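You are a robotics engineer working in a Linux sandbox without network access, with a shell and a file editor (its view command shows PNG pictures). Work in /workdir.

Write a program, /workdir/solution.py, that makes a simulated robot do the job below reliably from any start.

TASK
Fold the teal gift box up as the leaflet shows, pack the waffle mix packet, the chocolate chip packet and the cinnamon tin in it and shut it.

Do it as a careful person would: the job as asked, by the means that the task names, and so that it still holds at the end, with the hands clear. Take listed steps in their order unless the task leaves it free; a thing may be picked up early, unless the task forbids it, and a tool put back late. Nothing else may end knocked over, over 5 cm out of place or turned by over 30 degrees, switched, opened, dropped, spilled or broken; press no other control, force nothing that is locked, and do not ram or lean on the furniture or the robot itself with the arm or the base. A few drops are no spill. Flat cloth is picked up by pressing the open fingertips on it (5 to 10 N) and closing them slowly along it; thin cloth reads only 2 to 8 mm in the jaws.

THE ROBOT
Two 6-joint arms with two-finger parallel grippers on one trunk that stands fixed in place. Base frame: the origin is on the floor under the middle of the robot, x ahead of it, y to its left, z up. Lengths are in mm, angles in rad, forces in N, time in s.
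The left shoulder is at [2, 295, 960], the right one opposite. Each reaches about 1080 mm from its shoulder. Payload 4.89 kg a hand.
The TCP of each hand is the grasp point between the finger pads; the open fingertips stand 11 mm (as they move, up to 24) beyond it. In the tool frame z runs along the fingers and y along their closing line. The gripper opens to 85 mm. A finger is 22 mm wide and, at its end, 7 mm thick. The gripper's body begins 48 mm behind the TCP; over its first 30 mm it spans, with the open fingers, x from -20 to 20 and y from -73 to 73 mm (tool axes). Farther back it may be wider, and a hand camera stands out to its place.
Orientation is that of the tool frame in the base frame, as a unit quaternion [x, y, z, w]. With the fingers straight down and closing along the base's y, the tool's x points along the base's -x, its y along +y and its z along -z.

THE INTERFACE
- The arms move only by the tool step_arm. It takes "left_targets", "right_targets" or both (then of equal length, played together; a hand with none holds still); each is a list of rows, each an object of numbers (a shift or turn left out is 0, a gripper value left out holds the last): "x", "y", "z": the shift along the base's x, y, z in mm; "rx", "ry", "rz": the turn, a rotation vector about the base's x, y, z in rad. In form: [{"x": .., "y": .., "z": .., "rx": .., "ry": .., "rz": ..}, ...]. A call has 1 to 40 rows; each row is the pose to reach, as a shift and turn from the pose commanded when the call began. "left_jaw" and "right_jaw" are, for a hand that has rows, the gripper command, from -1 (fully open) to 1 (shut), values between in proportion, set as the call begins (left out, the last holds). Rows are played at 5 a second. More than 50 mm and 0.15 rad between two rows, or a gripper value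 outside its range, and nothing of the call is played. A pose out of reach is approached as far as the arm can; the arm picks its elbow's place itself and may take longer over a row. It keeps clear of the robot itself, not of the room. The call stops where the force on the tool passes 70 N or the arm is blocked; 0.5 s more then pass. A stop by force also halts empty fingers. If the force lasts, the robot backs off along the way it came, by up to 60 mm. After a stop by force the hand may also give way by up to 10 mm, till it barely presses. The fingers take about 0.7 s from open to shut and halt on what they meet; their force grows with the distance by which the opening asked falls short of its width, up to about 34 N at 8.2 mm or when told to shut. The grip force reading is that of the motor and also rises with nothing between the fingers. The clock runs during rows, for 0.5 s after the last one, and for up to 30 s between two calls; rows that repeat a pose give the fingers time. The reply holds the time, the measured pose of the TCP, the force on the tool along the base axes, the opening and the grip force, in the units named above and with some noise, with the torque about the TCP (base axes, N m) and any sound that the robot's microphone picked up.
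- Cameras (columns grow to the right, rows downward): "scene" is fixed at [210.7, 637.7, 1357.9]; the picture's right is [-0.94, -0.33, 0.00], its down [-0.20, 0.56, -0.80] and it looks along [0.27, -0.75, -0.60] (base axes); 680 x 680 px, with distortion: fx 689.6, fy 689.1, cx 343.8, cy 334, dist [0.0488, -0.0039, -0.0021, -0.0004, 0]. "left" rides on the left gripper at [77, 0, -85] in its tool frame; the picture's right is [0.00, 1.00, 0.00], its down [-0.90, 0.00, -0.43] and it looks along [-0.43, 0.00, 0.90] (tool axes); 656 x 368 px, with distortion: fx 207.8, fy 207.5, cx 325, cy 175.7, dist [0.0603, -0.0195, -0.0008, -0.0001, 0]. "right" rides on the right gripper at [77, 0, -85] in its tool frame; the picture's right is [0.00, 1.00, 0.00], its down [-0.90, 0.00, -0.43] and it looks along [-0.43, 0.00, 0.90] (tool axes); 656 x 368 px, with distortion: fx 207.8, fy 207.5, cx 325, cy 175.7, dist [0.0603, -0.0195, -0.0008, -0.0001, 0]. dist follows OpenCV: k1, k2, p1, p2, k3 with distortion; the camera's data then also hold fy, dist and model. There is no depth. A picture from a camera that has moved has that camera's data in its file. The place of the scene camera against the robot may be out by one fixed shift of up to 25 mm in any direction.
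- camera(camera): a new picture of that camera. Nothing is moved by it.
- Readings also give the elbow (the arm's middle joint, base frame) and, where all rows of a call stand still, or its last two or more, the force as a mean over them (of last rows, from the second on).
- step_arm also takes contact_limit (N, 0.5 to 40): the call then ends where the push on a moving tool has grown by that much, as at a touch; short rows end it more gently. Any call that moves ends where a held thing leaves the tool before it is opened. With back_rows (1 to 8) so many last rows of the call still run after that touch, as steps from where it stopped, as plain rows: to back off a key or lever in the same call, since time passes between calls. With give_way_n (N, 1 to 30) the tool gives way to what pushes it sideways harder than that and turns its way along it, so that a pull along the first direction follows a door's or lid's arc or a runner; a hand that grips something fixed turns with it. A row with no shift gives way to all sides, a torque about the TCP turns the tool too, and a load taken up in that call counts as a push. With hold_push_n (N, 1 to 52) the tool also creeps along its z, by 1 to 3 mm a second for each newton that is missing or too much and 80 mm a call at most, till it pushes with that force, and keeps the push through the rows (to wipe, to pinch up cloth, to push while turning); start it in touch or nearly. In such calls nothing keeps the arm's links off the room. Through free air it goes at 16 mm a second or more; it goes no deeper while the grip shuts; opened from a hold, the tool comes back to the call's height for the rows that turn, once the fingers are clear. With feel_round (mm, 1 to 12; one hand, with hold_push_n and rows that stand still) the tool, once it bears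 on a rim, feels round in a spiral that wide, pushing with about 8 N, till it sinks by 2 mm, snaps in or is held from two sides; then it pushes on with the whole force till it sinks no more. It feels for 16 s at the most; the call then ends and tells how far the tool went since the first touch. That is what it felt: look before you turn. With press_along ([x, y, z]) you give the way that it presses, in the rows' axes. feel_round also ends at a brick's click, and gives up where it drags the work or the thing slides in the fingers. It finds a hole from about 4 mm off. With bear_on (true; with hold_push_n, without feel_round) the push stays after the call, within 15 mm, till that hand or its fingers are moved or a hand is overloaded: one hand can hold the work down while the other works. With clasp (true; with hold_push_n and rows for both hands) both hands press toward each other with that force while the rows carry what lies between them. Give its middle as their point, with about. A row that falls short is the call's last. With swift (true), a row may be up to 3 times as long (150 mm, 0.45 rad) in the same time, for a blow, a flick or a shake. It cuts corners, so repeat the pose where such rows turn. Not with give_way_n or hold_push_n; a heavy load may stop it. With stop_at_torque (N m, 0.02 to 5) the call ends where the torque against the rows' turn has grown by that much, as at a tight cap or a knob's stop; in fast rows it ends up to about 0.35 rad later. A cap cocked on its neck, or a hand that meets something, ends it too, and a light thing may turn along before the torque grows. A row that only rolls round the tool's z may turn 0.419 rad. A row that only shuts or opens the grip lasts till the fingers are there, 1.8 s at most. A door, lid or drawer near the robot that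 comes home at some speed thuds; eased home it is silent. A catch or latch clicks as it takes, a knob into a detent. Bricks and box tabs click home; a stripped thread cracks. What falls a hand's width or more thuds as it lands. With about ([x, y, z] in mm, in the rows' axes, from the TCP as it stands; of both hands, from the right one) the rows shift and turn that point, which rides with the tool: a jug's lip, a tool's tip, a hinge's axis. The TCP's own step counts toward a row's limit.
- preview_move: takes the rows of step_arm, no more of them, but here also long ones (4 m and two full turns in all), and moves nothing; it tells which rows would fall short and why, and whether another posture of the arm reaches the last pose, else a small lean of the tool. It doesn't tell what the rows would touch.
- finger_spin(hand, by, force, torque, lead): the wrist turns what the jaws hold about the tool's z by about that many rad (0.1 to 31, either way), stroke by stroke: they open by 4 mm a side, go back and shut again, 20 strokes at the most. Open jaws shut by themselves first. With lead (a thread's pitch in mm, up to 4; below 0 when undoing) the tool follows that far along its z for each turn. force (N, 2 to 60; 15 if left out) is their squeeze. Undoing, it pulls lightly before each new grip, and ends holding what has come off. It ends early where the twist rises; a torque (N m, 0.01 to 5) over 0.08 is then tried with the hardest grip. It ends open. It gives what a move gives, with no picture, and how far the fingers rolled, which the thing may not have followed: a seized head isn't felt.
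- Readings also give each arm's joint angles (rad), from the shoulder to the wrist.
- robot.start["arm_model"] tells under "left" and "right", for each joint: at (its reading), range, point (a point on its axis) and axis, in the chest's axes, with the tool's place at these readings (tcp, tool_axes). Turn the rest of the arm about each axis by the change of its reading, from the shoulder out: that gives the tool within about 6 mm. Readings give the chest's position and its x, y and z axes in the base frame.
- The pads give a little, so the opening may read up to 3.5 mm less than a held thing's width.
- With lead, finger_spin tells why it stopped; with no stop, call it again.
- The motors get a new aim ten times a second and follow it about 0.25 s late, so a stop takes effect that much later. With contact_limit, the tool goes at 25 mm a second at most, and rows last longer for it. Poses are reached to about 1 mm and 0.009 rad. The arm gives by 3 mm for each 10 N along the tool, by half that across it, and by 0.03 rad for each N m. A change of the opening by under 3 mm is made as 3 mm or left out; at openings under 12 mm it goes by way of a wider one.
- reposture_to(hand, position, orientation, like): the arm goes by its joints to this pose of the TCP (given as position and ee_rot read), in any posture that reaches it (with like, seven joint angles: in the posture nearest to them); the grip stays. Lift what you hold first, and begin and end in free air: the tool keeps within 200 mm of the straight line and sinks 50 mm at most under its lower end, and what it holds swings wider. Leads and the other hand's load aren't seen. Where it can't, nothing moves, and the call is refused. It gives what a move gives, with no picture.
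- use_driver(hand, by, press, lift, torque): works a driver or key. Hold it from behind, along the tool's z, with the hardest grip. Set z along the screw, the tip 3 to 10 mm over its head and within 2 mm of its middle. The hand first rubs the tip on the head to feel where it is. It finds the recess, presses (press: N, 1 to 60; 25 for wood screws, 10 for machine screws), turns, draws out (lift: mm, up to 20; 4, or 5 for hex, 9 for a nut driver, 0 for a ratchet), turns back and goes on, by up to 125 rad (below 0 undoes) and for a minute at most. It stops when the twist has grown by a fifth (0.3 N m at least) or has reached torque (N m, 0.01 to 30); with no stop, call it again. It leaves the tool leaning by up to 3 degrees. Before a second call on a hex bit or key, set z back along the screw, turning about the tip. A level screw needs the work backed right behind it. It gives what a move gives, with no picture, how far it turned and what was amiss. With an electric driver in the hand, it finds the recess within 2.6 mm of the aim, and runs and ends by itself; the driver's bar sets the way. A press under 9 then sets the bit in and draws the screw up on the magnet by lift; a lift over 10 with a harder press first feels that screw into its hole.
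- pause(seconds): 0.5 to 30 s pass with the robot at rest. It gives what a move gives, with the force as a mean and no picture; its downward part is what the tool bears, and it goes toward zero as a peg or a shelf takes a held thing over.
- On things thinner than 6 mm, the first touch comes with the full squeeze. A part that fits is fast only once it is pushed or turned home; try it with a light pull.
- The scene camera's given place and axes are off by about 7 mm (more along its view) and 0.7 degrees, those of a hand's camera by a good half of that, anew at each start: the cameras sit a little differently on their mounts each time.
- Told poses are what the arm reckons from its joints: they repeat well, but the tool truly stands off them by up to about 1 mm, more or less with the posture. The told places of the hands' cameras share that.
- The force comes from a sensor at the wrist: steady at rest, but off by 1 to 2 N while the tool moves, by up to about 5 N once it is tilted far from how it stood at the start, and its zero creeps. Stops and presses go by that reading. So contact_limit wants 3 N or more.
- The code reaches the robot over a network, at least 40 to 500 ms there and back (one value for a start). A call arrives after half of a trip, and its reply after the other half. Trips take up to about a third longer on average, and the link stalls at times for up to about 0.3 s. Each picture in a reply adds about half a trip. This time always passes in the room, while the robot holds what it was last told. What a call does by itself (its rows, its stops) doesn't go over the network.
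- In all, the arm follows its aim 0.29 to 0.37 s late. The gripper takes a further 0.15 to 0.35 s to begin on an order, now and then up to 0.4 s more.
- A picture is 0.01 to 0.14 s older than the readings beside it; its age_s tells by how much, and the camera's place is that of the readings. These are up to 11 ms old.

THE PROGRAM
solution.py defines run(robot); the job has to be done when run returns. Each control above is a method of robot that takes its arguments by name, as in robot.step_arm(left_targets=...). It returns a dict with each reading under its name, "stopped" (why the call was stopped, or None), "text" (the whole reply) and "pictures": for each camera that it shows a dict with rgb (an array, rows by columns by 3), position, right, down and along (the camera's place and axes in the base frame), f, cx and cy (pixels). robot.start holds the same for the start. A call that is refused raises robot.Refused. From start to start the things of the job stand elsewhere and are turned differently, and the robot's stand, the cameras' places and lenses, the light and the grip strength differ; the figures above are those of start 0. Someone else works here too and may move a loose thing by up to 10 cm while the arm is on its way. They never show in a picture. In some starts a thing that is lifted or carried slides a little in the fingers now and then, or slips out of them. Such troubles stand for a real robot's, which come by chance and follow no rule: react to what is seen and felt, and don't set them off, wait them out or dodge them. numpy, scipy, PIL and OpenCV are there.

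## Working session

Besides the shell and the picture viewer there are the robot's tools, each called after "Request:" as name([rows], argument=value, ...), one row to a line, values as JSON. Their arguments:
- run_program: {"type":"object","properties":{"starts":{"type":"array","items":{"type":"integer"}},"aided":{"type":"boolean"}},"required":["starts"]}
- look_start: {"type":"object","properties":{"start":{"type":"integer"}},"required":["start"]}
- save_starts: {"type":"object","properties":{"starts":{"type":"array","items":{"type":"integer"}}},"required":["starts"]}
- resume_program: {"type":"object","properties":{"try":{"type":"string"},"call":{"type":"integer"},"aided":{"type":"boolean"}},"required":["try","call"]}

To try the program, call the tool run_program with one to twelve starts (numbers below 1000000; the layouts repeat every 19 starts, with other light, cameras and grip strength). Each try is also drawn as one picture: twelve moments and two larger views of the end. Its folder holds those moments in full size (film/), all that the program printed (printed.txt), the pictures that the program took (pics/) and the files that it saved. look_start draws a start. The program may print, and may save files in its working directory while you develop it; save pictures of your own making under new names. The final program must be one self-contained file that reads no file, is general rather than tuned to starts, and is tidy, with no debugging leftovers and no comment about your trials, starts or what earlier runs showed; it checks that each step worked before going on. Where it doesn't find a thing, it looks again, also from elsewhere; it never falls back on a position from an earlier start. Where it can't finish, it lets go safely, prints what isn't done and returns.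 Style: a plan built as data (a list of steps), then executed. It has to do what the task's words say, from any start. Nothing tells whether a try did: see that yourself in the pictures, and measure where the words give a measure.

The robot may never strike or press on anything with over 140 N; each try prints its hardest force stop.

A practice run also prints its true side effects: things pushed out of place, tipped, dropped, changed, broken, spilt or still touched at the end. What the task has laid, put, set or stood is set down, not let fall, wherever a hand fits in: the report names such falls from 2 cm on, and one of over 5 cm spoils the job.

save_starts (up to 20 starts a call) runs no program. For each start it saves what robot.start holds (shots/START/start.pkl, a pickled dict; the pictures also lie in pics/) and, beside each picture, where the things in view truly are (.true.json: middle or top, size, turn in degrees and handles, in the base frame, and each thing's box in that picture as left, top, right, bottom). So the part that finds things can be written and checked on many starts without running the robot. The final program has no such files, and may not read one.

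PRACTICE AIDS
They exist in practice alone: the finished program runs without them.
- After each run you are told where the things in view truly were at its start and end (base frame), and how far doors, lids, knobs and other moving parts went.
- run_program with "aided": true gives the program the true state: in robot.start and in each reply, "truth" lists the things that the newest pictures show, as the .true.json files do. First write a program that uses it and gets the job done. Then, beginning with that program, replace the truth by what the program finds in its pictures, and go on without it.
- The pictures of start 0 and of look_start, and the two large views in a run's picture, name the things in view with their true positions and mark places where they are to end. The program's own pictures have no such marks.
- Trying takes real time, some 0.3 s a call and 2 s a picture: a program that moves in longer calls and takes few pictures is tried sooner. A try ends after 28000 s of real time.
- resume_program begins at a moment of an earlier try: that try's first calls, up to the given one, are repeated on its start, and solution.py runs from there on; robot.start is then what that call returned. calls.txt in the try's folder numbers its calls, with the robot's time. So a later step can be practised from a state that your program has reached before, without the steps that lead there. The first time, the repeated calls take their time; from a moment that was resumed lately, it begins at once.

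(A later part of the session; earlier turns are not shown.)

Request:
run_program(starts=[1022,1023,1024,1025,1026,1027,1028,1029,1030,1031,1032,1033])

```text
start 1022: the program ran to its end; ended at 944 s after 432 calls; force stops 0; side effects: none; picture: runs/070_start1022/film.png
truly, at the start (base frame, mm): teal gift box middle [506.0, -7.0, 741.0], turned -115.0 degrees; waffle mix packet middle [618.0, 141.0, 751.0], turned 175.0 degrees; teal gift box inside top [509.0, -8.0, 742.0], turned -115.0 degrees; chocolate chip packet middle [626.0, -274.0, 748.0], turned 129.0 degrees; cinnamon tin middle [703.0, -237.0, 748.0], turned -9.0 degrees; teal gift box right lid wing middle [616.0, -173.0, 741.0], turned to 0.0 degrees (shut 90.0, open 0.0); sausage patty middle [548.0, 291.0, 753.0], turned -87.0 degrees; teal gift box left inner wall middle [583.0, 158.0, 741.0], turned to 0.0 degrees (shut 90.0, open 0.0); teal gift box left wall top middle [570.0, 130.0, 741.0], turned to 0.0 degrees (shut 90.0, open 0.0); teal gift box left front ear middle [478.0, 131.0, 741.0], turned to -0.0 degrees (shut 90.0, open 0.0); cheese square middle [464.0, 290.0, 751.0], turned -87.0 degrees; teal gift box left outer wall middle [557.0, 102.0, 741.0], turned to -0.0 degrees (shut 90.0, open 0.0); tomato slice middle [630.0, 290.0, 752.0], turned -87.0 degrees; teal gift box right back ear middle [533.0, -144.0, 741.0], turned to 0.0 degrees (shut 90.0, open 0.0); filling platter middle [506.0, 332.0, 743.0], turned -90.0 degrees; egg round middle [381.0, 290.0, 753.0], turned -87.0 degrees
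truly, at the end (base frame, mm): teal gift box left wall top middle [479.0, 79.0, 799.0], turned to 88.3 degrees (shut 90.0, open 0.0); teal gift box right wall top middle [487.0, -98.0, 799.0], turned to 85.5 degrees (shut 90.0, open 0.0); teal gift box left lid wing middle [478.0, 72.0, 775.0], turned to 91.8 degrees (shut 90.0, open 0.0); teal gift box right lid wing middle [486.0, -91.0, 775.0], turned to 92.5 degrees (shut 90.0, open 0.0); teal gift box left outer wall middle [479.0, 82.0, 770.0], turned to 89.6 degrees (shut 90.0, open 0.0); teal gift box left inner wall middle [479.0, 77.0, 771.0], turned to 91.4 degrees (shut 90.0, open 0.0); teal gift box right outer wall middle [487.0, -100.0, 770.0], turned to 89.5 degrees (shut 90.0, open 0.0); teal gift box right inner wall middle [487.0, -95.0, 771.0], turned to 93.8 degrees (shut 90.0, open 0.0); teal gift box lid middle [483.0, -9.0, 797.0], turned to 91.3 degrees (shut 90.0, open 0.0); teal gift box back wall middle [538.0, -7.0, 770.0], turned to 90.8 degrees (shut 90.0, open 0.0); teal gift box front wall middle [427.0, -12.0, 770.0], turned to 89.4 degrees (shut 90.0, open 0.0); teal gift box tuck flap middle [429.0, -12.0, 769.0], turned to 88.2 degrees (shut 90.0, open 0.0); cheese square middle [464.0, 290.0, 751.0], turned -87.0 degrees; sausage patty middle [548.0, 291.0, 753.0], turned -87.0 degrees; egg round middle [381.0, 290.0, 753.0], turned -87.0 degrees; tomato slice middle [630.0, 290.0, 752.0], turned -87.0 degrees
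truly, parts that move: teal gift box right lid wing turns from 90 (shut) to 0 (open) degrees: 0 at the start, 0 to 162.6 on the way, 92.5 at the end; teal gift box left inner wall turns from 90 (shut) to 0 (open) degrees: 0 at the start, 0 to 96.7 on the way, 91.4 at the end; teal gift box left wall top turns from 90 (shut) to 0 (open) degrees: 0 at the start, -0.3 to 103.7 on the way, 88.3 at the end; teal gift box left front ear turns from 90 (shut) to 0 (open) degrees: -0 at the start, -14.2 to 160.6 on the way, 89.5 at the end; teal gift box left outer wall turns from 90 (shut) to 0 (open) degrees: -0 at the start, -7.9 to 90.4 on the way, 89.6 at the end; teal gift box right back ear turns from 90 (shut) to 0 (open) degrees: 0 at the start, -8.5 to 163.2 on the way, 89.5 at the end; teal gift box left back ear turns from 90 (shut) to 0 (open) degrees: 0 at the start, -23.2 to 162.2 on the way, 89.5 at the end; teal gift box front wall turns from 90 (shut) to 0 (open) degrees: -0 at the start, -0 to 145.6 on the way, 89.4 at the end
pack the cinnamon tin: the right hand lost what it held

start 1023: the program ran to its end; ended at 900 s after 451 calls; force stops 0; side effects: none; picture: runs/070_start1023/film.png
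truly, at the start (base frame, mm): teal gift box middle [546.0, -121.0, 741.0], turned 14.0 degrees; waffle mix packet middle [723.0, 136.0, 749.0], turned -90.0 degrees; teal gift box inside top [545.0, -117.0, 742.0], turned 14.0 degrees; chocolate chip packet middle [613.0, -313.0, 748.0], turned -74.0 degrees; cinnamon tin middle [684.0, -276.0, 748.0], turned -31.0 degrees; teal gift box front wall middle [567.0, -203.0, 741.0], turned to 0.0 degrees (shut 90.0, open 0.0); teal gift box left front ear middle [457.0, -230.0, 741.0], turned to -0.0 degrees (shut 90.0, open 0.0); teal gift box tuck flap middle [484.0, 121.0, 741.0], turned to -0.0 degrees (shut 90.0, open 0.0); teal gift box right lid wing middle [605.0, 70.0, 741.0], turned to 0.0 degrees (shut 90.0, open 0.0); teal gift box lid middle [504.0, 43.0, 741.0], turned to -0.0 degrees (shut 90.0, open 0.0); sausage patty middle [548.0, 291.0, 753.0], turned -87.0 degrees; teal gift box right front ear middle [676.0, -174.0, 741.0], turned to -0.0 degrees (shut 90.0, open 0.0); teal gift box right back ear middle [635.0, -12.0, 741.0], turned to 0.0 degrees (shut 90.0, open 0.0); teal gift box back wall middle [525.0, -39.0, 741.0], turned to -0.0 degrees (shut 90.0, open 0.0); tomato slice middle [630.0, 290.0, 752.0], turned -87.0 degrees; cheese square middle [464.0, 290.0, 751.0], turned -87.0 degrees
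truly, at the end (base frame, mm): teal gift box left wall top middle [488.0, 80.0, 799.0], turned to 88.3 degrees (shut 90.0, open 0.0); teal gift box right wall top middle [485.0, -97.0, 799.0], turned to 85.7 degrees (shut 90.0, open 0.0); teal gift box left lid wing middle [487.0, 73.0, 775.0], turned to 91.7 degrees (shut 90.0, open 0.0); teal gift box right lid wing middle [484.0, -91.0, 775.0], turned to 91.0 degrees (shut 90.0, open 0.0); teal gift box left outer wall middle [488.0, 82.0, 770.0], turned to 89.6 degrees (shut 90.0, open 0.0); teal gift box left inner wall middle [488.0, 77.0, 771.0], turned to 91.7 degrees (shut 90.0, open 0.0); teal gift box right outer wall middle [485.0, -100.0, 770.0], turned to 89.5 degrees (shut 90.0, open 0.0); teal gift box right inner wall middle [485.0, -95.0, 771.0], turned to 93.5 degrees (shut 90.0, open 0.0); teal gift box lid middle [486.0, -9.0, 797.0], turned to 90.8 degrees (shut 90.0, open 0.0); teal gift box back wall middle [542.0, -10.0, 770.0], turned to 91.3 degrees (shut 90.0, open 0.0); teal gift box front wall middle [430.0, -8.0, 770.0], turned to 89.1 degrees (shut 90.0, open 0.0); teal gift box tuck flap middle [432.0, -8.0, 769.0], turned to 88.7 degrees (shut 90.0, open 0.0); cheese square middle [464.0, 290.0, 751.0], turned -87.0 degrees; sausage patty middle [548.0, 291.0, 753.0], turned -87.0 degrees; egg round middle [381.0, 290.0, 753.0], turned -87.0 degrees; tomato slice middle [630.0, 290.0, 752.0], turned -87.0 degrees
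truly, parts that move: teal gift box front wall turns from 90 (shut) to 0 (open) degrees: 0 at the start, 0 to 145.4 on the way, 89.1 at the end; teal gift box left front ear turns from 90 (shut) to 0 (open) degrees: -0 at the start, -14.1 to 164.3 on the way, 89.5 at the end; teal gift box tuck flap turns from 90 (shut) to 0 (open) degrees: -0 at the start, -7.1 to 110.4 on the way, 88.7 at the end; teal gift box right lid wing turns from 90 (shut) to 0 (open) degrees: 0 at the start, -0.5 to 163.2 on the way, 91 at the end; teal gift box lid turns from 90 (shut) to 0 (open) degrees: -0 at the start, -32.1 to 90.9 on the way, 90.8 at the end; teal gift box right front ear turns from 90 (shut) to 0 (open) degrees: -0 at the start, -14.1 to 163.3 on the way, 89.5 at the end; teal gift box right back ear turns from 90 (shut) to 0 (open) degrees: 0 at the start, -6.3 to 162.8 on the way, 89.5 at the end; teal gift box back wall turns from 90 (shut) to 0 (open) degrees: -0 at the start, -0 to 91.8 on the way, 91.3 at the end
pack the chocolate chip packet: the chocolate chip packet is not in the fingers

start 1024: the program ran to its end; ended at 926 s after 431 calls; force stops 0; side effects: none; picture: runs/070_start1024/film.png
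truly, at the start (base frame, mm): teal gift box middle [446.0, -55.0, 741.0], turned -123.0 degrees; waffle mix packet middle [524.0, 231.0, 749.0], turned 74.0 degrees; teal gift box inside top [449.0, -57.0, 742.0], turned -123.0 degrees; chocolate chip packet middle [607.0, -222.0, 750.0], turned 114.0 degrees; cinnamon tin middle [508.0, -290.0, 748.0], turned 100.0 degrees; teal gift box left inner wall middle [546.0, 97.0, 741.0], turned to -0.0 degrees (shut 90.0, open 0.0); teal gift box left wall top middle [529.0, 71.0, 741.0], turned to -0.0 degrees (shut 90.0, open 0.0); teal gift box left outer wall middle [512.0, 45.0, 741.0], turned to -0.0 degrees (shut 90.0, open 0.0); teal gift box left back ear middle [578.0, -7.0, 741.0], turned to 0.0 degrees (shut 90.0, open 0.0); teal gift box left front ear middle [439.0, 85.0, 741.0], turned to -0.0 degrees (shut 90.0, open 0.0); teal gift box left lid wing middle [646.0, -62.0, 741.0], turned to 0.0 degrees (shut 90.0, open 0.0); teal gift box right lid wing middle [531.0, -236.0, 741.0], turned to 0.0 degrees (shut 90.0, open 0.0); teal gift box back wall middle [517.0, -102.0, 741.0], turned to -0.0 degrees (shut 90.0, open 0.0); teal gift box front wall middle [375.0, -9.0, 741.0], turned to 0.0 degrees (shut 90.0, open 0.0); gift box leaflet middle [804.0, -65.0, 873.0], turned -88.0 degrees; tomato slice middle [580.0, 340.0, 752.0], turned -87.0 degrees
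truly, at the end (base frame, mm): teal gift box left wall top middle [495.0, 91.0, 799.0], turned to 88.0 degrees (shut 90.0, open 0.0); teal gift box right wall top middle [484.0, -86.0, 799.0], turned to 85.7 degrees (shut 90.0, open 0.0); teal gift box left lid wing middle [493.0, 85.0, 775.0], turned to 90.6 degrees (shut 90.0, open 0.0); teal gift box right lid wing middle [483.0, -78.0, 775.0], turned to 94.1 degrees (shut 90.0, open 0.0); teal gift box left outer wall middle [495.0, 93.0, 770.0], turned to 89.6 degrees (shut 90.0, open 0.0); teal gift box left inner wall middle [494.0, 89.0, 771.0], turned to 92.0 degrees (shut 90.0, open 0.0); teal gift box right outer wall middle [483.0, -88.0, 770.0], turned to 89.5 degrees (shut 90.0, open 0.0); teal gift box right inner wall middle [484.0, -83.0, 771.0], turned to 93.6 degrees (shut 90.0, open 0.0); teal gift box lid middle [489.0, 3.0, 797.0], turned to 91.2 degrees (shut 90.0, open 0.0); teal gift box back wall middle [544.0, -1.0, 770.0], turned to 90.9 degrees (shut 90.0, open 0.0); teal gift box front wall middle [433.0, 6.0, 770.0], turned to 89.3 degrees (shut 90.0, open 0.0); teal gift box tuck flap middle [435.0, 6.0, 769.0], turned to 88.3 degrees (shut 90.0, open 0.0); sausage patty middle [498.0, 341.0, 753.0], turned -87.0 degrees; tomato slice middle [580.0, 340.0, 752.0], turned -87.0 degrees; cheese square middle [414.0, 340.0, 751.0], turned -87.0 degrees; gift box leaflet middle [808.0, -64.0, 873.0], turned -89.0 degrees
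truly, parts that move: teal gift box left inner wall turns from 90 (shut) to 0 (open) degrees: -0 at the start, -0 to 101.9 on the way, 92 at the end; teal gift box left wall top turns from 90 (shut) to 0 (open) degrees: -0 at the start, -0.3 to 103.6 on the way, 88 at the end; teal gift box left outer wall turns from 90 (shut) to 0 (open) degrees: -0 at the start, -10.5 to 90.5 on the way, 89.6 at the end; teal gift box left back ear turns from 90 (shut) to 0 (open) degrees: 0 at the start, -24.8 to 162.8 on the way, 89.5 at the end; teal gift box left front ear turns from 90 (shut) to 0 (open) degrees: -0 at the start, -17.8 to 163.8 on the way, 89.5 at the end; teal gift box left lid wing turns from 90 (shut) to 0 (open) degrees: 0 at the start, -0.5 to 159.1 on the way, 90.6 at the end; teal gift box right lid wing turns from 90 (shut) to 0 (open) degrees: 0 at the start, -0.2 to 164.9 on the way, 94.1 at the end; teal gift box back wall turns from 90 (shut) to 0 (open) degrees: -0 at the start, -0 to 112 on the way, 90.9 at the end

start 1025: the program ran to its end; ended at 985 s after 447 calls; force stops 0; side effects: none; picture: runs/070_start1025/film.png
truly, at the start (base frame, mm): teal gift box middle [509.0, -94.0, 741.0], turned -128.0 degrees; waffle mix packet middle [658.0, 281.0, 749.0], turned -154.0 degrees; teal gift box inside top [512.0, -96.0, 742.0], turned -128.0 degrees; chocolate chip packet middle [710.0, -125.0, 750.0], turned -103.0 degrees; cinnamon tin middle [616.0, -247.0, 750.0], turned 129.0 degrees; teal gift box right lid wing middle [578.0, -281.0, 741.0], turned to 0.0 degrees (shut 90.0, open 0.0); tomato slice middle [630.0, 391.0, 752.0], turned -87.0 degrees; teal gift box tuck flap middle [705.0, -248.0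, 741.0], turned to 0.0 degrees (shut 90.0, open 0.0); sausage patty middle [547.0, 391.0, 753.0], turned -87.0 degrees; teal gift box lid middle [641.0, -198.0, 741.0], turned to -0.0 degrees (shut 90.0, open 0.0); teal gift box left inner wall middle [622.0, 49.0, 741.0], turned to 0.0 degrees (shut 90.0, open 0.0); teal gift box right back ear middle [504.0, -234.0, 741.0], turned to 0.0 degrees (shut 90.0, open 0.0); gift box leaflet middle [872.0, 44.0, 873.0], turned -93.0 degrees; tomato slice middle [630.0, 474.0, 752.0], turned -98.0 degrees; teal gift box left wall top middle [603.0, 25.0, 741.0], turned to 0.0 degrees (shut 90.0, open 0.0); cheese square middle [464.0, 391.0, 751.0], turned -87.0 degrees
truly, at the end (base frame, mm): teal gift box left wall top middle [474.0, 93.0, 799.0], turned to 88.0 degrees (shut 90.0, open 0.0); teal gift box right wall top middle [474.0, -85.0, 799.0], turned to 85.6 degrees (shut 90.0, open 0.0); teal gift box left lid wing middle [473.0, 86.0, 775.0], turned to 91.3 degrees (shut 90.0, open 0.0); teal gift box right lid wing middle [473.0, -78.0, 775.0], turned to 91.2 degrees (shut 90.0, open 0.0); teal gift box left outer wall middle [474.0, 95.0, 770.0], turned to 89.6 degrees (shut 90.0, open 0.0); teal gift box left inner wall middle [474.0, 90.0, 771.0], turned to 92.0 degrees (shut 90.0, open 0.0); teal gift box right outer wall middle [474.0, -87.0, 770.0], turned to 89.5 degrees (shut 90.0, open 0.0); teal gift box right inner wall middle [474.0, -82.0, 771.0], turned to 93.7 degrees (shut 90.0, open 0.0); teal gift box lid middle [474.0, 4.0, 797.0], turned to 91.0 degrees (shut 90.0, open 0.0); teal gift box back wall middle [530.0, 4.0, 770.0], turned to 91.1 degrees (shut 90.0, open 0.0); teal gift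 box front wall middle [418.0, 4.0, 770.0], turned to 89.3 degrees (shut 90.0, open 0.0); teal gift box tuck flap middle [420.0, 4.0, 769.0], turned to 88.6 degrees (shut 90.0, open 0.0); cheese square middle [464.0, 391.0, 751.0], turned -87.0 degrees; sausage patty middle [547.0, 391.0, 753.0], turned -87.0 degrees; egg round middle [381.0, 391.0, 753.0], turned -87.0 degrees; tomato slice middle [630.0, 391.0, 752.0], turned -87.0 degrees
truly, parts that move: teal gift box right lid wing turns from 90 (shut) to 0 (open) degrees: 0 at the start, 0 to 164.6 on the way, 91.2 at the end; teal gift box tuck flap turns from 90 (shut) to 0 (open) degrees: 0 at the start, -5 to 108.8 on the way, 88.6 at the end; teal gift box lid turns from 90 (shut) to 0 (open) degrees: -0 at the start, -38.8 to 91 on the way, 91 at the end; teal gift box left inner wall turns from 90 (shut) to 0 (open) degrees: 0 at the start, 0 to 106.5 on the way, 92 at the end; teal gift box right back ear turns from 90 (shut) to 0 (open) degrees: 0 at the start, -8.5 to 163.7 on the way, 89.5 at the end; teal gift box left wall top turns from 90 (shut) to 0 (open) degrees: 0 at the start, -0.3 to 103.6 on the way, 88 at the end; teal gift box right inner wall turns from 90 (shut) to 0 (open) degrees: -0 at the start, -0 to 115 on the way, 93.7 at the end; teal gift box right wall top turns from 90 (shut) to 0 (open) degrees: -0 at the start, -0 to 88.1 on the way, 85.6 at the end

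start 1026: the program ran to its end; ended at 807 s after 417 calls; force stops 0; side effects: none; picture: runs/070_start1026/film.png
truly, at the start (base frame, mm): teal gift box middle [412.0, -146.0, 741.0], turned -75.0 degrees; waffle mix packet middle [510.0, 244.0, 749.0], turned -50.0 degrees; teal gift box inside top [416.0, -145.0, 742.0], turned -75.0 degrees; chocolate chip packet middle [576.0, -267.0, 750.0], turned -40.0 degrees; cinnamon tin middle [707.0, -268.0, 748.0], turned 135.0 degrees; teal gift box left lid wing middle [549.0, 0.0, 741.0], turned to 0.0 degrees (shut 90.0, open 0.0); gift box leaflet middle [799.0, 3.0, 873.0], turned -89.0 degrees; teal gift box left back ear middle [463.0, -15.0, 741.0], turned to 0.0 degrees (shut 90.0, open 0.0); teal gift box lid middle [575.0, -101.0, 741.0], turned to 0.0 degrees (shut 90.0, open 0.0); teal gift box tuck flap middle [653.0, -80.0, 741.0], turned to -0.0 degrees (shut 90.0, open 0.0); teal gift box left wall top middle [372.0, 0.0, 741.0], turned to 0.0 degrees (shut 90.0, open 0.0); teal gift box left inner wall middle [364.0, 29.0, 741.0], turned to 0.0 degrees (shut 90.0, open 0.0); teal gift box back wall middle [494.0, -124.0, 741.0], turned to -0.0 degrees (shut 90.0, open 0.0); teal gift box left outer wall middle [381.0, -31.0, 741.0], turned to -0.0 degrees (shut 90.0, open 0.0); teal gift box right inner wall middle [461.0, -322.0, 741.0], turned to -0.0 degrees (shut 90.0, open 0.0); teal gift box right back ear middle [523.0, -233.0, 741.0], turned to -0.0 degrees (shut 90.0, open 0.0)
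truly, at the end (base frame, mm): teal gift box left wall top middle [491.0, 89.0, 799.0], turned to 87.7 degrees (shut 90.0, open 0.0); teal gift box right wall top middle [490.0, -88.0, 799.0], turned to 85.6 degrees (shut 90.0, open 0.0); teal gift box left lid wing middle [490.0, 82.0, 775.0], turned to 91.9 degrees (shut 90.0, open 0.0); teal gift box right lid wing middle [489.0, -81.0, 775.0], turned to 93.3 degrees (shut 90.0, open 0.0); teal gift box left outer wall middle [491.0, 91.0, 770.0], turned to 89.6 degrees (shut 90.0, open 0.0); teal gift box left inner wall middle [491.0, 87.0, 771.0], turned to 92.3 degrees (shut 90.0, open 0.0); teal gift box right outer wall middle [490.0, -91.0, 770.0], turned to 89.5 degrees (shut 90.0, open 0.0); teal gift box right inner wall middle [490.0, -85.0, 771.0], turned to 93.7 degrees (shut 90.0, open 0.0); teal gift box lid middle [490.0, 0.0, 797.0], turned to 91.1 degrees (shut 90.0, open 0.0); teal gift box back wall middle [546.0, 0.0, 770.0], turned to 91.0 degrees (shut 90.0, open 0.0); teal gift box front wall middle [434.0, 1.0, 770.0], turned to 89.3 degrees (shut 90.0, open 0.0); sausage patty middle [498.0, 341.0, 753.0], turned -87.0 degrees; tomato slice middle [580.0, 340.0, 752.0], turned -87.0 degrees; cheese square middle [414.0, 340.0, 751.0], turned -87.0 degrees; gift box leaflet middle [799.0, 3.0, 873.0], turned -89.0 degrees; filling platter middle [456.0, 382.0, 743.0], turned -90.0 degrees
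truly, parts that move: teal gift box left lid wing turns from 90 (shut) to 0 (open) degrees: 0 at the start, -0.5 to 161.6 on the way, 91.9 at the end; teal gift box left back ear turns from 90 (shut) to 0 (open) degrees: 0 at the start, -17.2 to 161.2 on the way, 89.5 at the end; teal gift box lid turns from 90 (shut) to 0 (open) degrees: 0 at the start, -34.9 to 91.1 on the way, 91.1 at the end; teal gift box tuck flap turns from 90 (shut) to 0 (open) degrees: -0 at the start, -7.3 to 110.1 on the way, 88.5 at the end; teal gift box left wall top turns from 90 (shut) to 0 (open) degrees: 0 at the start, -0.3 to 103.9 on the way, 87.7 at the end; teal gift box left inner wall turns from 90 (shut) to 0 (open) degrees: 0 at the start, 0 to 103.6 on the way, 92.3 at the end; teal gift box back wall turns from 90 (shut) to 0 (open) degrees: -0 at the start, -0 to 110.8 on the way, 91 at the end; teal gift box left outer wall turns from 90 (shut) to 0 (open) degrees: -0 at the start, -9.3 to 90.5 on the way, 89.6 at the end

start 1027: the program ran to its end; ended at 842 s after 462 calls; force stops 0; side effects: none; picture: runs/070_start1027/film.png
truly, at the start (base frame, mm): teal gift box middle [461.0, -181.0, 741.0], turned -68.0 degrees; waffle mix packet middle [547.0, 191.0, 749.0], turned -27.0 degrees; teal gift box inside top [464.0, -180.0, 742.0], turned -68.0 degrees; chocolate chip packet middle [724.0, -202.0, 748.0], turned -91.0 degrees; cinnamon tin middle [635.0, -240.0, 750.0], turned -151.0 degrees; sausage patty middle [547.0, 291.0, 753.0], turned -87.0 degrees; tomato slice middle [630.0, 291.0, 752.0], turned -87.0 degrees; cheese square middle [464.0, 291.0, 751.0], turned -87.0 degrees; teal gift box left lid wing middle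 [579.0, -20.0, 741.0], turned to 0.0 degrees (shut 90.0, open 0.0); filling platter middle [506.0, 332.0, 743.0], turned -90.0 degrees; teal gift box right inner wall middle [530.0, -350.0, 741.0], turned to 0.0 degrees (shut 90.0, open 0.0); sausage patty middle [547.0, 374.0, 753.0], turned -98.0 degrees; tomato slice middle [630.0, 374.0, 752.0], turned -98.0 degrees; teal gift box left back ear middle [495.0, -45.0, 741.0], turned to 0.0 degrees (shut 90.0, open 0.0); teal gift box right wall top middle [518.0, -321.0, 741.0], turned to 0.0 degrees (shut 90.0, open 0.0); egg round middle [381.0, 291.0, 753.0], turned -87.0 degrees
truly, at the end (base frame, mm): teal gift box middle [490.0, -15.0, 741.0], turned -91.0 degrees; teal gift box left wall top middle [492.0, 74.0, 799.0], turned to 87.9 degrees (shut 90.0, open 0.0); teal gift box right wall top middle [489.0, -104.0, 799.0], turned to 85.5 degrees (shut 90.0, open 0.0); teal gift box left lid wing middle [491.0, 66.0, 775.0], turned to 92.9 degrees (shut 90.0, open 0.0); teal gift box right lid wing middle [488.0, -97.0, 775.0], turned to 91.3 degrees (shut 90.0, open 0.0); teal gift box left outer wall middle [492.0, 76.0, 770.0], turned to 89.6 degrees (shut 90.0, open 0.0); teal gift box left inner wall middle [492.0, 71.0, 771.0], turned to 92.1 degrees (shut 90.0, open 0.0); teal gift box right outer wall middle [489.0, -106.0, 770.0], turned to 89.5 degrees (shut 90.0, open 0.0); teal gift box right inner wall middle [489.0, -101.0, 771.0], turned to 93.7 degrees (shut 90.0, open 0.0); teal gift box lid middle [490.0, -15.0, 797.0], turned to 91.1 degrees (shut 90.0, open 0.0); teal gift box back wall middle [546.0, -16.0, 770.0], turned to 91.0 degrees (shut 90.0, open 0.0); teal gift box front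 wall middle [434.0, -14.0, 770.0], turned to 89.3 degrees (shut 90.0, open 0.0); teal gift box tuck flap middle [436.0, -14.0, 769.0], turned to 88.5 degrees (shut 90.0, open 0.0); sausage patty middle [547.0, 291.0, 753.0], turned -87.0 degrees; cheese square middle [464.0, 291.0, 751.0], turned -87.0 degrees; egg round middle [381.0, 291.0, 753.0], turned -87.0 degrees
truly, parts that move: teal gift box left lid wing turns from 90 (shut) to 0 (open) degrees: 0 at the start, -0.6 to 163.3 on the way, 92.9 at the end; teal gift box right inner wall turns from 90 (shut) to 0 (open) degrees: 0 at the start, 0 to 114.6 on the way, 93.7 at the end; teal gift box left back ear turns from 90 (shut) to 0 (open) degrees: 0 at the start, -24 to 161 on the way, 89.5 at the end; teal gift box right wall top turns from 90 (shut) to 0 (open) degrees: 0 at the start, 0 to 87.9 on the way, 85.5 at the end; teal gift box left wall top turns from 90 (shut) to 0 (open) degrees: 0 at the start, -0.3 to 103.6 on the way, 87.9 at the end; teal gift box left outer wall turns from 90 (shut) to 0 (open) degrees: -0 at the start, -9.8 to 90.5 on the way, 89.6 at the end; teal gift box left inner wall turns from 90 (shut) to 0 (open) degrees: 0 at the start, 0 to 105.4 on the way, 92.1 at the end; teal gift box back wall turns from 90 (shut) to 0 (open) degrees: -0 at the start, -0 to 91.8 on the way, 91 at the end
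clear the work space: the left hand lost what it held
pack the chocolate chip packet: the right hand lost what it held

start 1028: the program ran to its end; ended at 933 s after 473 calls; force stops 0; side effects: none; picture: runs/070_start1028/film.png
truly, at the start (base frame, mm): teal gift box middle [397.0, -23.0, 741.0], turned -86.0 degrees; waffle mix packet middle [560.0, 249.0, 749.0], turned -160.0 degrees; teal gift box inside top [401.0, -23.0, 742.0], turned -86.0 degrees; chocolate chip packet middle [558.0, -232.0, 748.0], turned -42.0 degrees; cinnamon tin middle [704.0, -275.0, 748.0], turned -114.0 degrees; tomato slice middle [580.0, 341.0, 752.0], turned -87.0 degrees; teal gift box left lid wing middle [559.0, 93.0, 741.0], turned to 0.0 degrees (shut 90.0, open 0.0); sausage patty middle [497.0, 341.0, 753.0], turned -87.0 degrees; teal gift box left back ear middle [472.0, 95.0, 741.0], turned to 0.0 degrees (shut 90.0, open 0.0); gift box leaflet middle [801.0, 7.0, 873.0], turned -96.0 degrees; tomato slice middle [580.0, 424.0, 752.0], turned -98.0 degrees; cheese square middle [414.0, 341.0, 751.0], turned -87.0 degrees; teal gift box tuck flap middle [646.0, -6.0, 741.0], turned to -0.0 degrees (shut 90.0, open 0.0); teal gift box lid middle [565.0, -11.0, 741.0], turned to -0.0 degrees (shut 90.0, open 0.0); teal gift box left inner wall middle [384.0, 159.0, 741.0], turned to 0.0 degrees (shut 90.0, open 0.0); filling platter middle [456.0, 382.0, 743.0], turned -90.0 degrees
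truly, at the end (base frame, mm): teal gift box left wall top middle [457.0, 93.0, 799.0], turned to 87.8 degrees (shut 90.0, open 0.0); teal gift box right wall top middle [478.0, -84.0, 799.0], turned to 85.6 degrees (shut 90.0, open 0.0); teal gift box left lid wing middle [456.0, 85.0, 775.0], turned to 92.1 degrees (shut 90.0, open 0.0); teal gift box right lid wing middle [476.0, -77.0, 775.0], turned to 92.6 degrees (shut 90.0, open 0.0); teal gift box left outer wall middle [456.0, 95.0, 770.0], turned to 89.6 degrees (shut 90.0, open 0.0); teal gift box left inner wall middle [457.0, 90.0, 771.0], turned to 92.1 degrees (shut 90.0, open 0.0); teal gift box right outer wall middle [479.0, -86.0, 770.0], turned to 89.5 degrees (shut 90.0, open 0.0); teal gift box right inner wall middle [478.0, -81.0, 771.0], turned to 93.7 degrees (shut 90.0, open 0.0); teal gift box lid middle [467.0, 4.0, 797.0], turned to 90.9 degrees (shut 90.0, open 0.0); teal gift box back wall middle [522.0, 11.0, 770.0], turned to 91.2 degrees (shut 90.0, open 0.0); teal gift box front wall middle [411.0, -2.0, 770.0], turned to 89.2 degrees (shut 90.0, open 0.0); sausage patty middle [497.0, 341.0, 753.0], turned -87.0 degrees; cheese square middle [414.0, 341.0, 751.0], turned -87.0 degrees; tomato slice middle [580.0, 341.0, 752.0], turned -87.0 degrees; egg round middle [331.0, 341.0, 753.0], turned -87.0 degrees; filling platter middle [456.0, 382.0, 743.0], turned -90.0 degrees
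truly, parts that move: teal gift box left lid wing turns from 90 (shut) to 0 (open) degrees: 0 at the start, -0.5 to 165.5 on the way, 92.1 at the end; teal gift box left back ear turns from 90 (shut) to 0 (open) degrees: 0 at the start, -15.8 to 160.4 on the way, 89.5 at the end; teal gift box tuck flap turns from 90 (shut) to 0 (open) degrees: -0 at the start, -8.1 to 110.8 on the way, 88.7 at the end; teal gift box lid turns from 90 (shut) to 0 (open) degrees: -0 at the start, -29.5 to 90.9 on the way, 90.9 at the end; teal gift box left inner wall turns from 90 (shut) to 0 (open) degrees: 0 at the start, 0 to 100.9 on the way, 92.1 at the end; teal gift box back wall turns from 90 (shut) to 0 (open) degrees: -0 at the start, -0 to 103.1 on the way, 91.2 at the end; teal gift box right back ear turns from 90 (shut) to 0 (open) degrees: 0 at the start, -3.2 to 163.6 on the way, 89.5 at the end; teal gift box right lid wing turns from 90 (shut) to 0 (open) degrees: 0 at the start, 0 to 164.8 on the way, 92.6 at the end
pack the waffle mix packet: the left hand lost what it held
shut the lid: something keeps the lid from going down
shut the lid: something keeps the lid from going down

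start 1029: the program ran to its end; ended at 890 s after 473 calls; force stops 0; side effects: none; picture: runs/070_start1029/film.png
truly, at the start (base frame, mm): teal gift box middle [399.0, 126.0, 741.0], turned -128.0 degrees; waffle mix packet middle [588.0, 343.0, 749.0], turned 167.0 degrees; teal gift box inside top [402.0, 124.0, 742.0], turned -128.0 degrees; chocolate chip packet middle [475.0, -152.0, 748.0], turned 124.0 degrees; cinnamon tin middle [585.0, -186.0, 748.0], turned -108.0 degrees; tomato slice middle [530.0, 440.0, 752.0], turned -87.0 degrees; teal gift box left inner wall middle [510.0, 270.0, 741.0], turned to 0.0 degrees (shut 90.0, open 0.0); tomato slice middle [530.0, 523.0, 752.0], turned -98.0 degrees; sausage patty middle [448.0, 441.0, 753.0], turned -87.0 degrees; teal gift box left wall top middle [491.0, 246.0, 741.0], turned to 0.0 degrees (shut 90.0, open 0.0); gift box leaflet middle [766.0, 102.0, 873.0], turned -87.0 degrees; teal gift box left outer wall middle [472.0, 221.0, 741.0], turned to -0.0 degrees (shut 90.0, open 0.0); teal gift box left back ear middle [534.0, 165.0, 741.0], turned to 0.0 degrees (shut 90.0, open 0.0); sausage patty middle [448.0, 524.0, 753.0], turned -98.0 degrees; slider leaflet middle [747.0, 672.0, 873.0], turned -90.0 degrees; teal gift box tuck flap middle [597.0, -27.0, 741.0], turned to -0.0 degrees (shut 90.0, open 0.0)
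truly, at the end (base frame, mm): teal gift box right wall top middle [478.0, -88.0, 799.0], turned to 87.6 degrees (shut 90.0, open 0.0); teal gift box left wall top middle [482.0, 90.0, 799.0], turned to 88.5 degrees (shut 90.0, open 0.0); teal gift box right lid wing middle [477.0, -81.0, 775.0], turned to 92.1 degrees (shut 90.0, open 0.0); teal gift box left lid wing middle [481.0, 83.0, 775.0], turned to 91.7 degrees (shut 90.0, open 0.0); teal gift box right outer wall middle [477.0, -90.0, 770.0], turned to 89.5 degrees (shut 90.0, open 0.0); teal gift box right inner wall middle [478.0, -85.0, 771.0], turned to 91.7 degrees (shut 90.0, open 0.0); teal gift box left outer wall middle [482.0, 92.0, 770.0], turned to 89.6 degrees (shut 90.0, open 0.0); teal gift box left inner wall middle [482.0, 87.0, 771.0], turned to 91.5 degrees (shut 90.0, open 0.0); teal gift box lid middle [480.0, 1.0, 797.0], turned to 91.1 degrees (shut 90.0, open 0.0); teal gift box back wall middle [535.0, 0.0, 770.0], turned to 91.0 degrees (shut 90.0, open 0.0); teal gift box front wall middle [424.0, 3.0, 770.0], turned to 89.4 degrees (shut 90.0, open 0.0); teal gift box tuck flap middle [426.0, 3.0, 769.0], turned to 88.4 degrees (shut 90.0, open 0.0); gift box leaflet middle [766.0, 102.0, 873.0], turned -87.0 degrees; tomato slice middle [530.0, 440.0, 752.0], turned -87.0 degrees; sausage patty middle [448.0, 441.0, 753.0], turned -87.0 degrees; cheese square middle [364.0, 440.0, 751.0], turned -87.0 degrees
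truly, parts that move: teal gift box left inner wall turns from 90 (shut) to 0 (open) degrees: 0 at the start, 0 to 106.5 on the way, 91.5 at the end; teal gift box left wall top turns from 90 (shut) to 0 (open) degrees: 0 at the start, -0.3 to 103.5 on the way, 88.5 at the end; teal gift box left outer wall turns from 90 (shut) to 0 (open) degrees: -0 at the start, -11 to 90.5 on the way, 89.6 at the end; teal gift box left back ear turns from 90 (shut) to 0 (open) degrees: 0 at the start, -22.6 to 161.2 on the way, 89.5 at the end; teal gift box tuck flap turns from 90 (shut) to 0 (open) degrees: -0 at the start, -6.2 to 110.3 on the way, 88.4 at the end; teal gift box right lid wing turns from 90 (shut) to 0 (open) degrees: 0 at the start, 0 to 162 on the way, 92.1 at the end; teal gift box lid turns from 90 (shut) to 0 (open) degrees: -0 at the start, -39.9 to 91.2 on the way, 91.1 at the end; teal gift box right back ear turns from 90 (shut) to 0 (open) degrees: 0 at the start, -7.9 to 164.6 on the way, 89.5 at the end
fold the left wing: the check afterwards failed

start 1030: the program ran to its end; ended at 915 s after 448 calls; force stops 0; side effects: none; picture: runs/070_start1030/film.png
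truly, at the start (base frame, mm): teal gift box middle [449.0, 68.0, 741.0], turned -122.0 degrees; waffle mix packet middle [591.0, 287.0, 749.0], turned 94.0 degrees; teal gift box inside top [452.0, 66.0, 742.0], turned -122.0 degrees; chocolate chip packet middle [536.0, -203.0, 748.0], turned 94.0 degrees; cinnamon tin middle [659.0, -189.0, 748.0], turned -32.0 degrees; sausage patty middle [548.0, 391.0, 753.0], turned -87.0 degrees; cheese square middle [464.0, 390.0, 751.0], turned -87.0 degrees; tomato slice middle [630.0, 390.0, 752.0], turned -87.0 degrees; teal gift box left inner wall middle [544.0, 223.0, 741.0], turned to 0.0 degrees (shut 90.0, open 0.0); filling platter middle [506.0, 432.0, 743.0], turned -90.0 degrees; teal gift box left wall top middle [528.0, 197.0, 741.0], turned to 0.0 degrees (shut 90.0, open 0.0); sausage patty middle [548.0, 474.0, 753.0], turned -98.0 degrees; teal gift box left outer wall middle [511.0, 170.0, 741.0], turned to -0.0 degrees (shut 90.0, open 0.0); teal gift box left front ear middle [437.0, 208.0, 741.0], turned to -0.0 degrees (shut 90.0, open 0.0); cheese square middle [464.0, 473.0, 751.0], turned -98.0 degrees; tomato slice middle [630.0, 473.0, 752.0], turned -98.0 degrees
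truly, at the end (base frame, mm): teal gift box left wall top middle [493.0, 92.0, 799.0], turned to 88.5 degrees (shut 90.0, open 0.0); teal gift box right wall top middle [487.0, -85.0, 799.0], turned to 85.6 degrees (shut 90.0, open 0.0); teal gift box left lid wing middle [492.0, 85.0, 775.0], turned to 92.2 degrees (shut 90.0, open 0.0); teal gift box right lid wing middle [486.0, -78.0, 775.0], turned to 91.8 degrees (shut 90.0, open 0.0); teal gift box left outer wall middle [493.0, 95.0, 770.0], turned to 89.6 degrees (shut 90.0, open 0.0); teal gift box left inner wall middle [493.0, 90.0, 771.0], turned to 91.5 degrees (shut 90.0, open 0.0); teal gift box right outer wall middle [487.0, -87.0, 770.0], turned to 89.5 degrees (shut 90.0, open 0.0); teal gift box right inner wall middle [487.0, -82.0, 771.0], turned to 93.7 degrees (shut 90.0, open 0.0); teal gift box lid middle [490.0, 4.0, 797.0], turned to 90.9 degrees (shut 90.0, open 0.0); teal gift box back wall middle [545.0, 2.0, 770.0], turned to 91.2 degrees (shut 90.0, open 0.0); teal gift box front wall middle [434.0, 5.0, 770.0], turned to 89.2 degrees (shut 90.0, open 0.0); teal gift box tuck flap middle [436.0, 5.0, 769.0], turned to 88.7 degrees (shut 90.0, open 0.0); sausage patty middle [548.0, 391.0, 753.0], turned -87.0 degrees; cheese square middle [464.0, 390.0, 751.0], turned -87.0 degrees; egg round middle [381.0, 390.0, 753.0], turned -87.0 degrees; tomato slice middle [630.0, 390.0, 752.0], turned -87.0 degrees
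truly, parts that move: teal gift box left inner wall turns from 90 (shut) to 0 (open) degrees: 0 at the start, -0.1 to 104.3 on the way, 91.5 at the end; teal gift box left wall top turns from 90 (shut) to 0 (open) degrees: 0 at the start, -0.3 to 103.8 on the way, 88.5 at the end; teal gift box left outer wall turns from 90 (shut) to 0 (open) degrees: -0 at the start, -10 to 90.5 on the way, 89.6 at the end; teal gift box left front ear turns from 90 (shut) to 0 (open) degrees: -0 at the start, -15.2 to 164.6 on the way, 89.5 at the end; teal gift box back wall turns from 90 (shut) to 0 (open) degrees: -0 at the start, -0 to 113.4 on the way, 91.2 at the end; teal gift box right back ear turns from 90 (shut) to 0 (open) degrees: 0 at the start, -6.7 to 162.9 on the way, 89.5 at the end; teal gift box right outer wall turns from 90 (shut) to 0 (open) degrees: -0 at the start, -0 to 90.4 on the way, 89.5 at the end; teal gift box right lid wing turns from 90 (shut) to 0 (open) degrees: 0 at the start, 0 to 161.1 on the way, 91.8 at the end
clear the work space: the chocolate chip packet is not in the fingers

start 1031: the program ran to its end; ended at 851 s after 464 calls; force stops 0; side effects: none; picture: runs/070_start1031/film.png
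truly, at the start (base frame, mm): teal gift box middle [428.0, 50.0, 741.0], turned -105.0 degrees; waffle mix packet middle [653.0, 227.0, 749.0], turned 54.0 degrees; teal gift box inside top [431.0, 49.0, 742.0], turned -105.0 degrees; chocolate chip packet middle [585.0, -194.0, 748.0], turned -66.0 degrees; cinnamon tin middle [761.0, -187.0, 748.0], turned 133.0 degrees; tomato slice middle [630.0, 391.0, 752.0], turned -87.0 degrees; sausage patty middle [547.0, 391.0, 753.0], turned -87.0 degrees; tomato slice middle [630.0, 474.0, 752.0], turned -98.0 degrees; sausage patty middle [547.0, 474.0, 753.0], turned -98.0 degrees; filling platter middle [506.0, 432.0, 743.0], turned -90.0 degrees; cheese square middle [464.0, 391.0, 751.0], turned -87.0 degrees; teal gift box left inner wall middle [475.0, 226.0, 741.0], turned to 0.0 degrees (shut 90.0, open 0.0); cheese square middle [464.0, 474.0, 751.0], turned -98.0 degrees; teal gift box left back ear middle [537.0, 137.0, 741.0], turned to 0.0 degrees (shut 90.0, open 0.0); teal gift box left lid wing middle [619.0, 106.0, 741.0], turned to 0.0 degrees (shut 90.0, open 0.0); teal gift box left wall top middle [467.0, 196.0, 741.0], turned to 0.0 degrees (shut 90.0, open 0.0)
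truly, at the end (base frame, mm): teal gift box left wall top middle [489.0, 89.0, 799.0], turned to 88.1 degrees (shut 90.0, open 0.0); teal gift box right wall top middle [488.0, -89.0, 799.0], turned to 85.2 degrees (shut 90.0, open 0.0); teal gift box left lid wing middle [488.0, 81.0, 775.0], turned to 92.8 degrees (shut 90.0, open 0.0); teal gift box right lid wing middle [488.0, -82.0, 775.0], turned to 91.0 degrees (shut 90.0, open 0.0); teal gift box left outer wall middle [489.0, 91.0, 770.0], turned to 89.6 degrees (shut 90.0, open 0.0); teal gift box left inner wall middle [489.0, 86.0, 771.0], turned to 91.9 degrees (shut 90.0, open 0.0); teal gift box right outer wall middle [488.0, -91.0, 770.0], turned to 89.5 degrees (shut 90.0, open 0.0); teal gift box right inner wall middle [488.0, -86.0, 771.0], turned to 94.1 degrees (shut 90.0, open 0.0); teal gift box lid middle [489.0, 0.0, 797.0], turned to 91.0 degrees (shut 90.0, open 0.0); teal gift box back wall middle [544.0, 0.0, 770.0], turned to 91.1 degrees (shut 90.0, open 0.0); teal gift box front wall middle [432.0, 0.0, 770.0], turned to 89.3 degrees (shut 90.0, open 0.0); cheese square middle [464.0, 391.0, 751.0], turned -87.0 degrees; sausage patty middle [547.0, 391.0, 753.0], turned -87.0 degrees; gift box leaflet middle [846.0, 89.0, 873.0], turned -89.0 degrees; egg round middle [381.0, 391.0, 753.0], turned -87.0 degrees; tomato slice middle [630.0, 391.0, 752.0], turned -87.0 degrees
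truly, parts that move: teal gift box left inner wall turns from 90 (shut) to 0 (open) degrees: 0 at the start, 0 to 96.8 on the way, 91.9 at the end; teal gift box left back ear turns from 90 (shut) to 0 (open) degrees: 0 at the start, -17.7 to 159.7 on the way, 89.5 at the end; teal gift box left lid wing turns from 90 (shut) to 0 (open) degrees: 0 at the start, -0.1 to 163.5 on the way, 92.8 at the end; teal gift box left wall top turns from 90 (shut) to 0 (open) degrees: 0 at the start, -0.3 to 103.9 on the way, 88.1 at the end; teal gift box back wall turns from 90 (shut) to 0 (open) degrees: -0 at the start, -0 to 103.9 on the way, 91.1 at the end; teal gift box right back ear turns from 90 (shut) to 0 (open) degrees: 0 at the start, -4.8 to 164.9 on the way, 89.5 at the end; teal gift box right outer wall turns from 90 (shut) to 0 (open) degrees: -0 at the start, -0 to 90.5 on the way, 89.5 at the end; teal gift box lid turns from 90 (shut) to 0 (open) degrees: -0 at the start, -30.2 to 91 on the way, 91 at the end
clear the work space: the chocolate chip packet is not in the fingers
pack the waffle mix packet: the left hand lost what it held

start 1032: the program ran to its end; ended at 928 s after 463 calls; force stops 0; side effects: none; picture: runs/070_start1032/film.png
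truly, at the start (base frame, mm): teal gift box middle [395.0, -176.0, 741.0], turned -90.0 degrees; waffle mix packet middle [533.0, 128.0, 749.0], turned 156.0 degrees; teal gift box inside top [399.0, -176.0, 742.0], turned -90.0 degrees; chocolate chip packet middle [508.0, -382.0, 748.0], turned 142.0 degrees; cinnamon tin middle [699.0, -372.0, 748.0], turned 18.0 degrees; teal gift box left lid wing middle [566.0, -73.0, 741.0], turned to 0.0 degrees (shut 90.0, open 0.0); teal gift box right lid wing middle [565.0, -281.0, 741.0], turned to 0.0 degrees (shut 90.0, open 0.0); teal gift box left back ear middle [479.0, -63.0, 741.0], turned to 0.0 degrees (shut 90.0, open 0.0); gift box leaflet middle [770.0, -116.0, 873.0], turned -89.0 degrees; teal gift box left inner wall middle [396.0, 6.0, 741.0], turned to 0.0 degrees (shut 90.0, open 0.0); teal gift box right back ear middle [478.0, -290.0, 741.0], turned to 0.0 degrees (shut 90.0, open 0.0); teal gift box left wall top middle [396.0, -25.0, 741.0], turned to 0.0 degrees (shut 90.0, open 0.0); teal gift box right inner wall middle [395.0, -358.0, 741.0], turned to 0.0 degrees (shut 90.0, open 0.0); tomato slice middle [530.0, 241.0, 752.0], turned -87.0 degrees; teal gift box left outer wall middle [395.0, -56.0, 741.0], turned to -0.0 degrees (shut 90.0, open 0.0); teal gift box right wall top middle [395.0, -328.0, 741.0], turned to 0.0 degrees (shut 90.0, open 0.0)
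truly, at the end (base frame, mm): teal gift box left wall top middle [473.0, 34.0, 799.0], turned to 87.6 degrees (shut 90.0, open 0.0); teal gift box right wall top middle [472.0, -144.0, 799.0], turned to 85.4 degrees (shut 90.0, open 0.0); teal gift box left lid wing middle [472.0, 27.0, 775.0], turned to 90.8 degrees (shut 90.0, open 0.0); teal gift box right lid wing middle [471.0, -136.0, 775.0], turned to 93.9 degrees (shut 90.0, open 0.0); teal gift box left outer wall middle [473.0, 36.0, 770.0], turned to 89.6 degrees (shut 90.0, open 0.0); teal gift box left inner wall middle [473.0, 31.0, 771.0], turned to 92.3 degrees (shut 90.0, open 0.0); teal gift box right outer wall middle [472.0, -146.0, 770.0], turned to 89.5 degrees (shut 90.0, open 0.0); teal gift box right inner wall middle [472.0, -141.0, 771.0], turned to 93.8 degrees (shut 90.0, open 0.0); teal gift box lid middle [472.0, -55.0, 797.0], turned to 91.0 degrees (shut 90.0, open 0.0); teal gift box back wall middle [528.0, -56.0, 770.0], turned to 91.1 degrees (shut 90.0, open 0.0); teal gift box front wall middle [416.0, -55.0, 770.0], turned to 89.3 degrees (shut 90.0, open 0.0); teal gift box tuck flap middle [418.0, -55.0, 769.0], turned to 88.6 degrees (shut 90.0, open 0.0); sausage patty middle [447.0, 241.0, 753.0], turned -87.0 degrees; tomato slice middle [530.0, 241.0, 752.0], turned -87.0 degrees; cheese square middle [364.0, 241.0, 751.0], turned -87.0 degrees; gift box leaflet middle [770.0, -116.0, 873.0], turned -89.0 degrees
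truly, parts that move: teal gift box left lid wing turns from 90 (shut) to 0 (open) degrees: 0 at the start, -0.7 to 159.6 on the way, 90.8 at the end; teal gift box right lid wing turns from 90 (shut) to 0 (open) degrees: 0 at the start, 0 to 164.8 on the way, 93.9 at the end; teal gift box left back ear turns from 90 (shut) to 0 (open) degrees: 0 at the start, -26.1 to 162.1 on the way, 89.5 at the end; teal gift box left inner wall turns from 90 (shut) to 0 (open) degrees: 0 at the start, 0 to 101.8 on the way, 92.3 at the end; teal gift box right back ear turns from 90 (shut) to 0 (open) degrees: 0 at the start, -9.7 to 163 on the way, 89.5 at the end; teal gift box left wall top turns from 90 (shut) to 0 (open) degrees: 0 at the start, -0.3 to 103.6 on the way, 87.6 at the end; teal gift box right inner wall turns from 90 (shut) to 0 (open) degrees: 0 at the start, 0 to 112.1 on the way, 93.8 at the end; teal gift box left outer wall turns from 90 (shut) to 0 (open) degrees: -0 at the start, -9.4 to 90.5 on the way, 89.6 at the end
pack the chocolate chip packet: the right hand lost what it held

start 1033: the program ran to its end; ended at 894 s after 398 calls; force stops 0; side effects: none; picture: runs/070_start1033/film.png
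truly, at the start (base frame, mm): teal gift box middle [446.0, -109.0, 741.0], turned -84.0 degrees; waffle mix packet middle [603.0, 84.0, 749.0], turned -179.0 degrees; teal gift box inside top [450.0, -108.0, 742.0], turned -84.0 degrees; chocolate chip packet middle [519.0, -370.0, 748.0], turned -9.0 degrees; cinnamon tin middle [676.0, -298.0, 748.0], turned 156.0 degrees; teal gift box left back ear middle [517.0, 13.0, 741.0], turned to 0.0 degrees (shut 90.0, open 0.0); teal gift box left lid wing middle [605.0, 13.0, 741.0], turned to 0.0 degrees (shut 90.0, open 0.0); teal gift box right inner wall middle [465.0, -290.0, 741.0], turned to 0.0 degrees (shut 90.0, open 0.0); teal gift box back wall middle [531.0, -100.0, 741.0], turned to -0.0 degrees (shut 90.0, open 0.0); teal gift box lid middle [614.0, -91.0, 741.0], turned to -0.0 degrees (shut 90.0, open 0.0); teal gift box left outer wall middle [433.0, 11.0, 741.0], turned to -0.0 degrees (shut 90.0, open 0.0); teal gift box left wall top middle [430.0, 42.0, 741.0], turned to 0.0 degrees (shut 90.0, open 0.0); teal gift box right wall top middle [462.0, -259.0, 741.0], turned to 0.0 degrees (shut 90.0, open 0.0); teal gift box left inner wall middle [427.0, 72.0, 741.0], turned to 0.0 degrees (shut 90.0, open 0.0); teal gift box tuck flap middle [694.0, -82.0, 741.0], turned to -0.0 degrees (shut 90.0, open 0.0); teal gift box right outer wall middle [459.0, -228.0, 741.0], turned to -0.0 degrees (shut 90.0, open 0.0)
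truly, at the end (base frame, mm): teal gift box middle [487.0, -67.0, 741.0], turned -92.0 degrees; teal gift box left wall top middle [490.0, 21.0, 799.0], turned to 88.0 degrees (shut 90.0, open 0.0); teal gift box right wall top middle [484.0, -156.0, 799.0], turned to 85.3 degrees (shut 90.0, open 0.0); teal gift box left lid wing middle [489.0, 14.0, 775.0], turned to 92.6 degrees (shut 90.0, open 0.0); teal gift box right lid wing middle [484.0, -149.0, 775.0], turned to 92.2 degrees (shut 90.0, open 0.0); teal gift box left outer wall middle [490.0, 24.0, 770.0], turned to 89.6 degrees (shut 90.0, open 0.0); teal gift box left inner wall middle [490.0, 19.0, 771.0], turned to 92.0 degrees (shut 90.0, open 0.0); teal gift box right outer wall middle [484.0, -158.0, 770.0], turned to 89.6 degrees (shut 90.0, open 0.0); teal gift box right inner wall middle [485.0, -153.0, 771.0], turned to 94.0 degrees (shut 90.0, open 0.0); teal gift box lid middle [487.0, -67.0, 797.0], turned to 91.0 degrees (shut 90.0, open 0.0); teal gift box back wall middle [543.0, -69.0, 770.0], turned to 91.1 degrees (shut 90.0, open 0.0); teal gift box front wall middle [431.0, -66.0, 770.0], turned to 89.3 degrees (shut 90.0, open 0.0); teal gift box tuck flap middle [433.0, -66.0, 769.0], turned to 88.6 degrees (shut 90.0, open 0.0); sausage patty middle [497.0, 241.0, 753.0], turned -87.0 degrees; tomato slice middle [580.0, 241.0, 752.0], turned -87.0 degrees; cheese square middle [414.0, 241.0, 751.0], turned -87.0 degrees
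truly, parts that move: teal gift box left back ear turns from 90 (shut) to 0 (open) degrees: 0 at the start, -17.3 to 159.7 on the way, 89.5 at the end; teal gift box left lid wing turns from 90 (shut) to 0 (open) degrees: 0 at the start, -0.2 to 161.9 on the way, 92.6 at the end; teal gift box right inner wall turns from 90 (shut) to 0 (open) degrees: 0 at the start, 0 to 113.4 on the way, 94 at the end; teal gift box back wall turns from 90 (shut) to 0 (open) degrees: -0 at the start, -0 to 91.8 on the way, 91.1 at the end; teal gift box lid turns from 90 (shut) to 0 (open) degrees: -0 at the start, -30.1 to 91 on the way, 91 at the end; teal gift box left outer wall turns from 90 (shut) to 0 (open) degrees: -0 at the start, -4.7 to 90.4 on the way, 89.6 at the end; teal gift box left wall top turns from 90 (shut) to 0 (open) degrees: 0 at the start, -0.3 to 103.7 on the way, 88 at the end; teal gift box right wall top turns from 90 (shut) to 0 (open) degrees: 0 at the start, 0 to 88 on the way, 85.3 at the end
```

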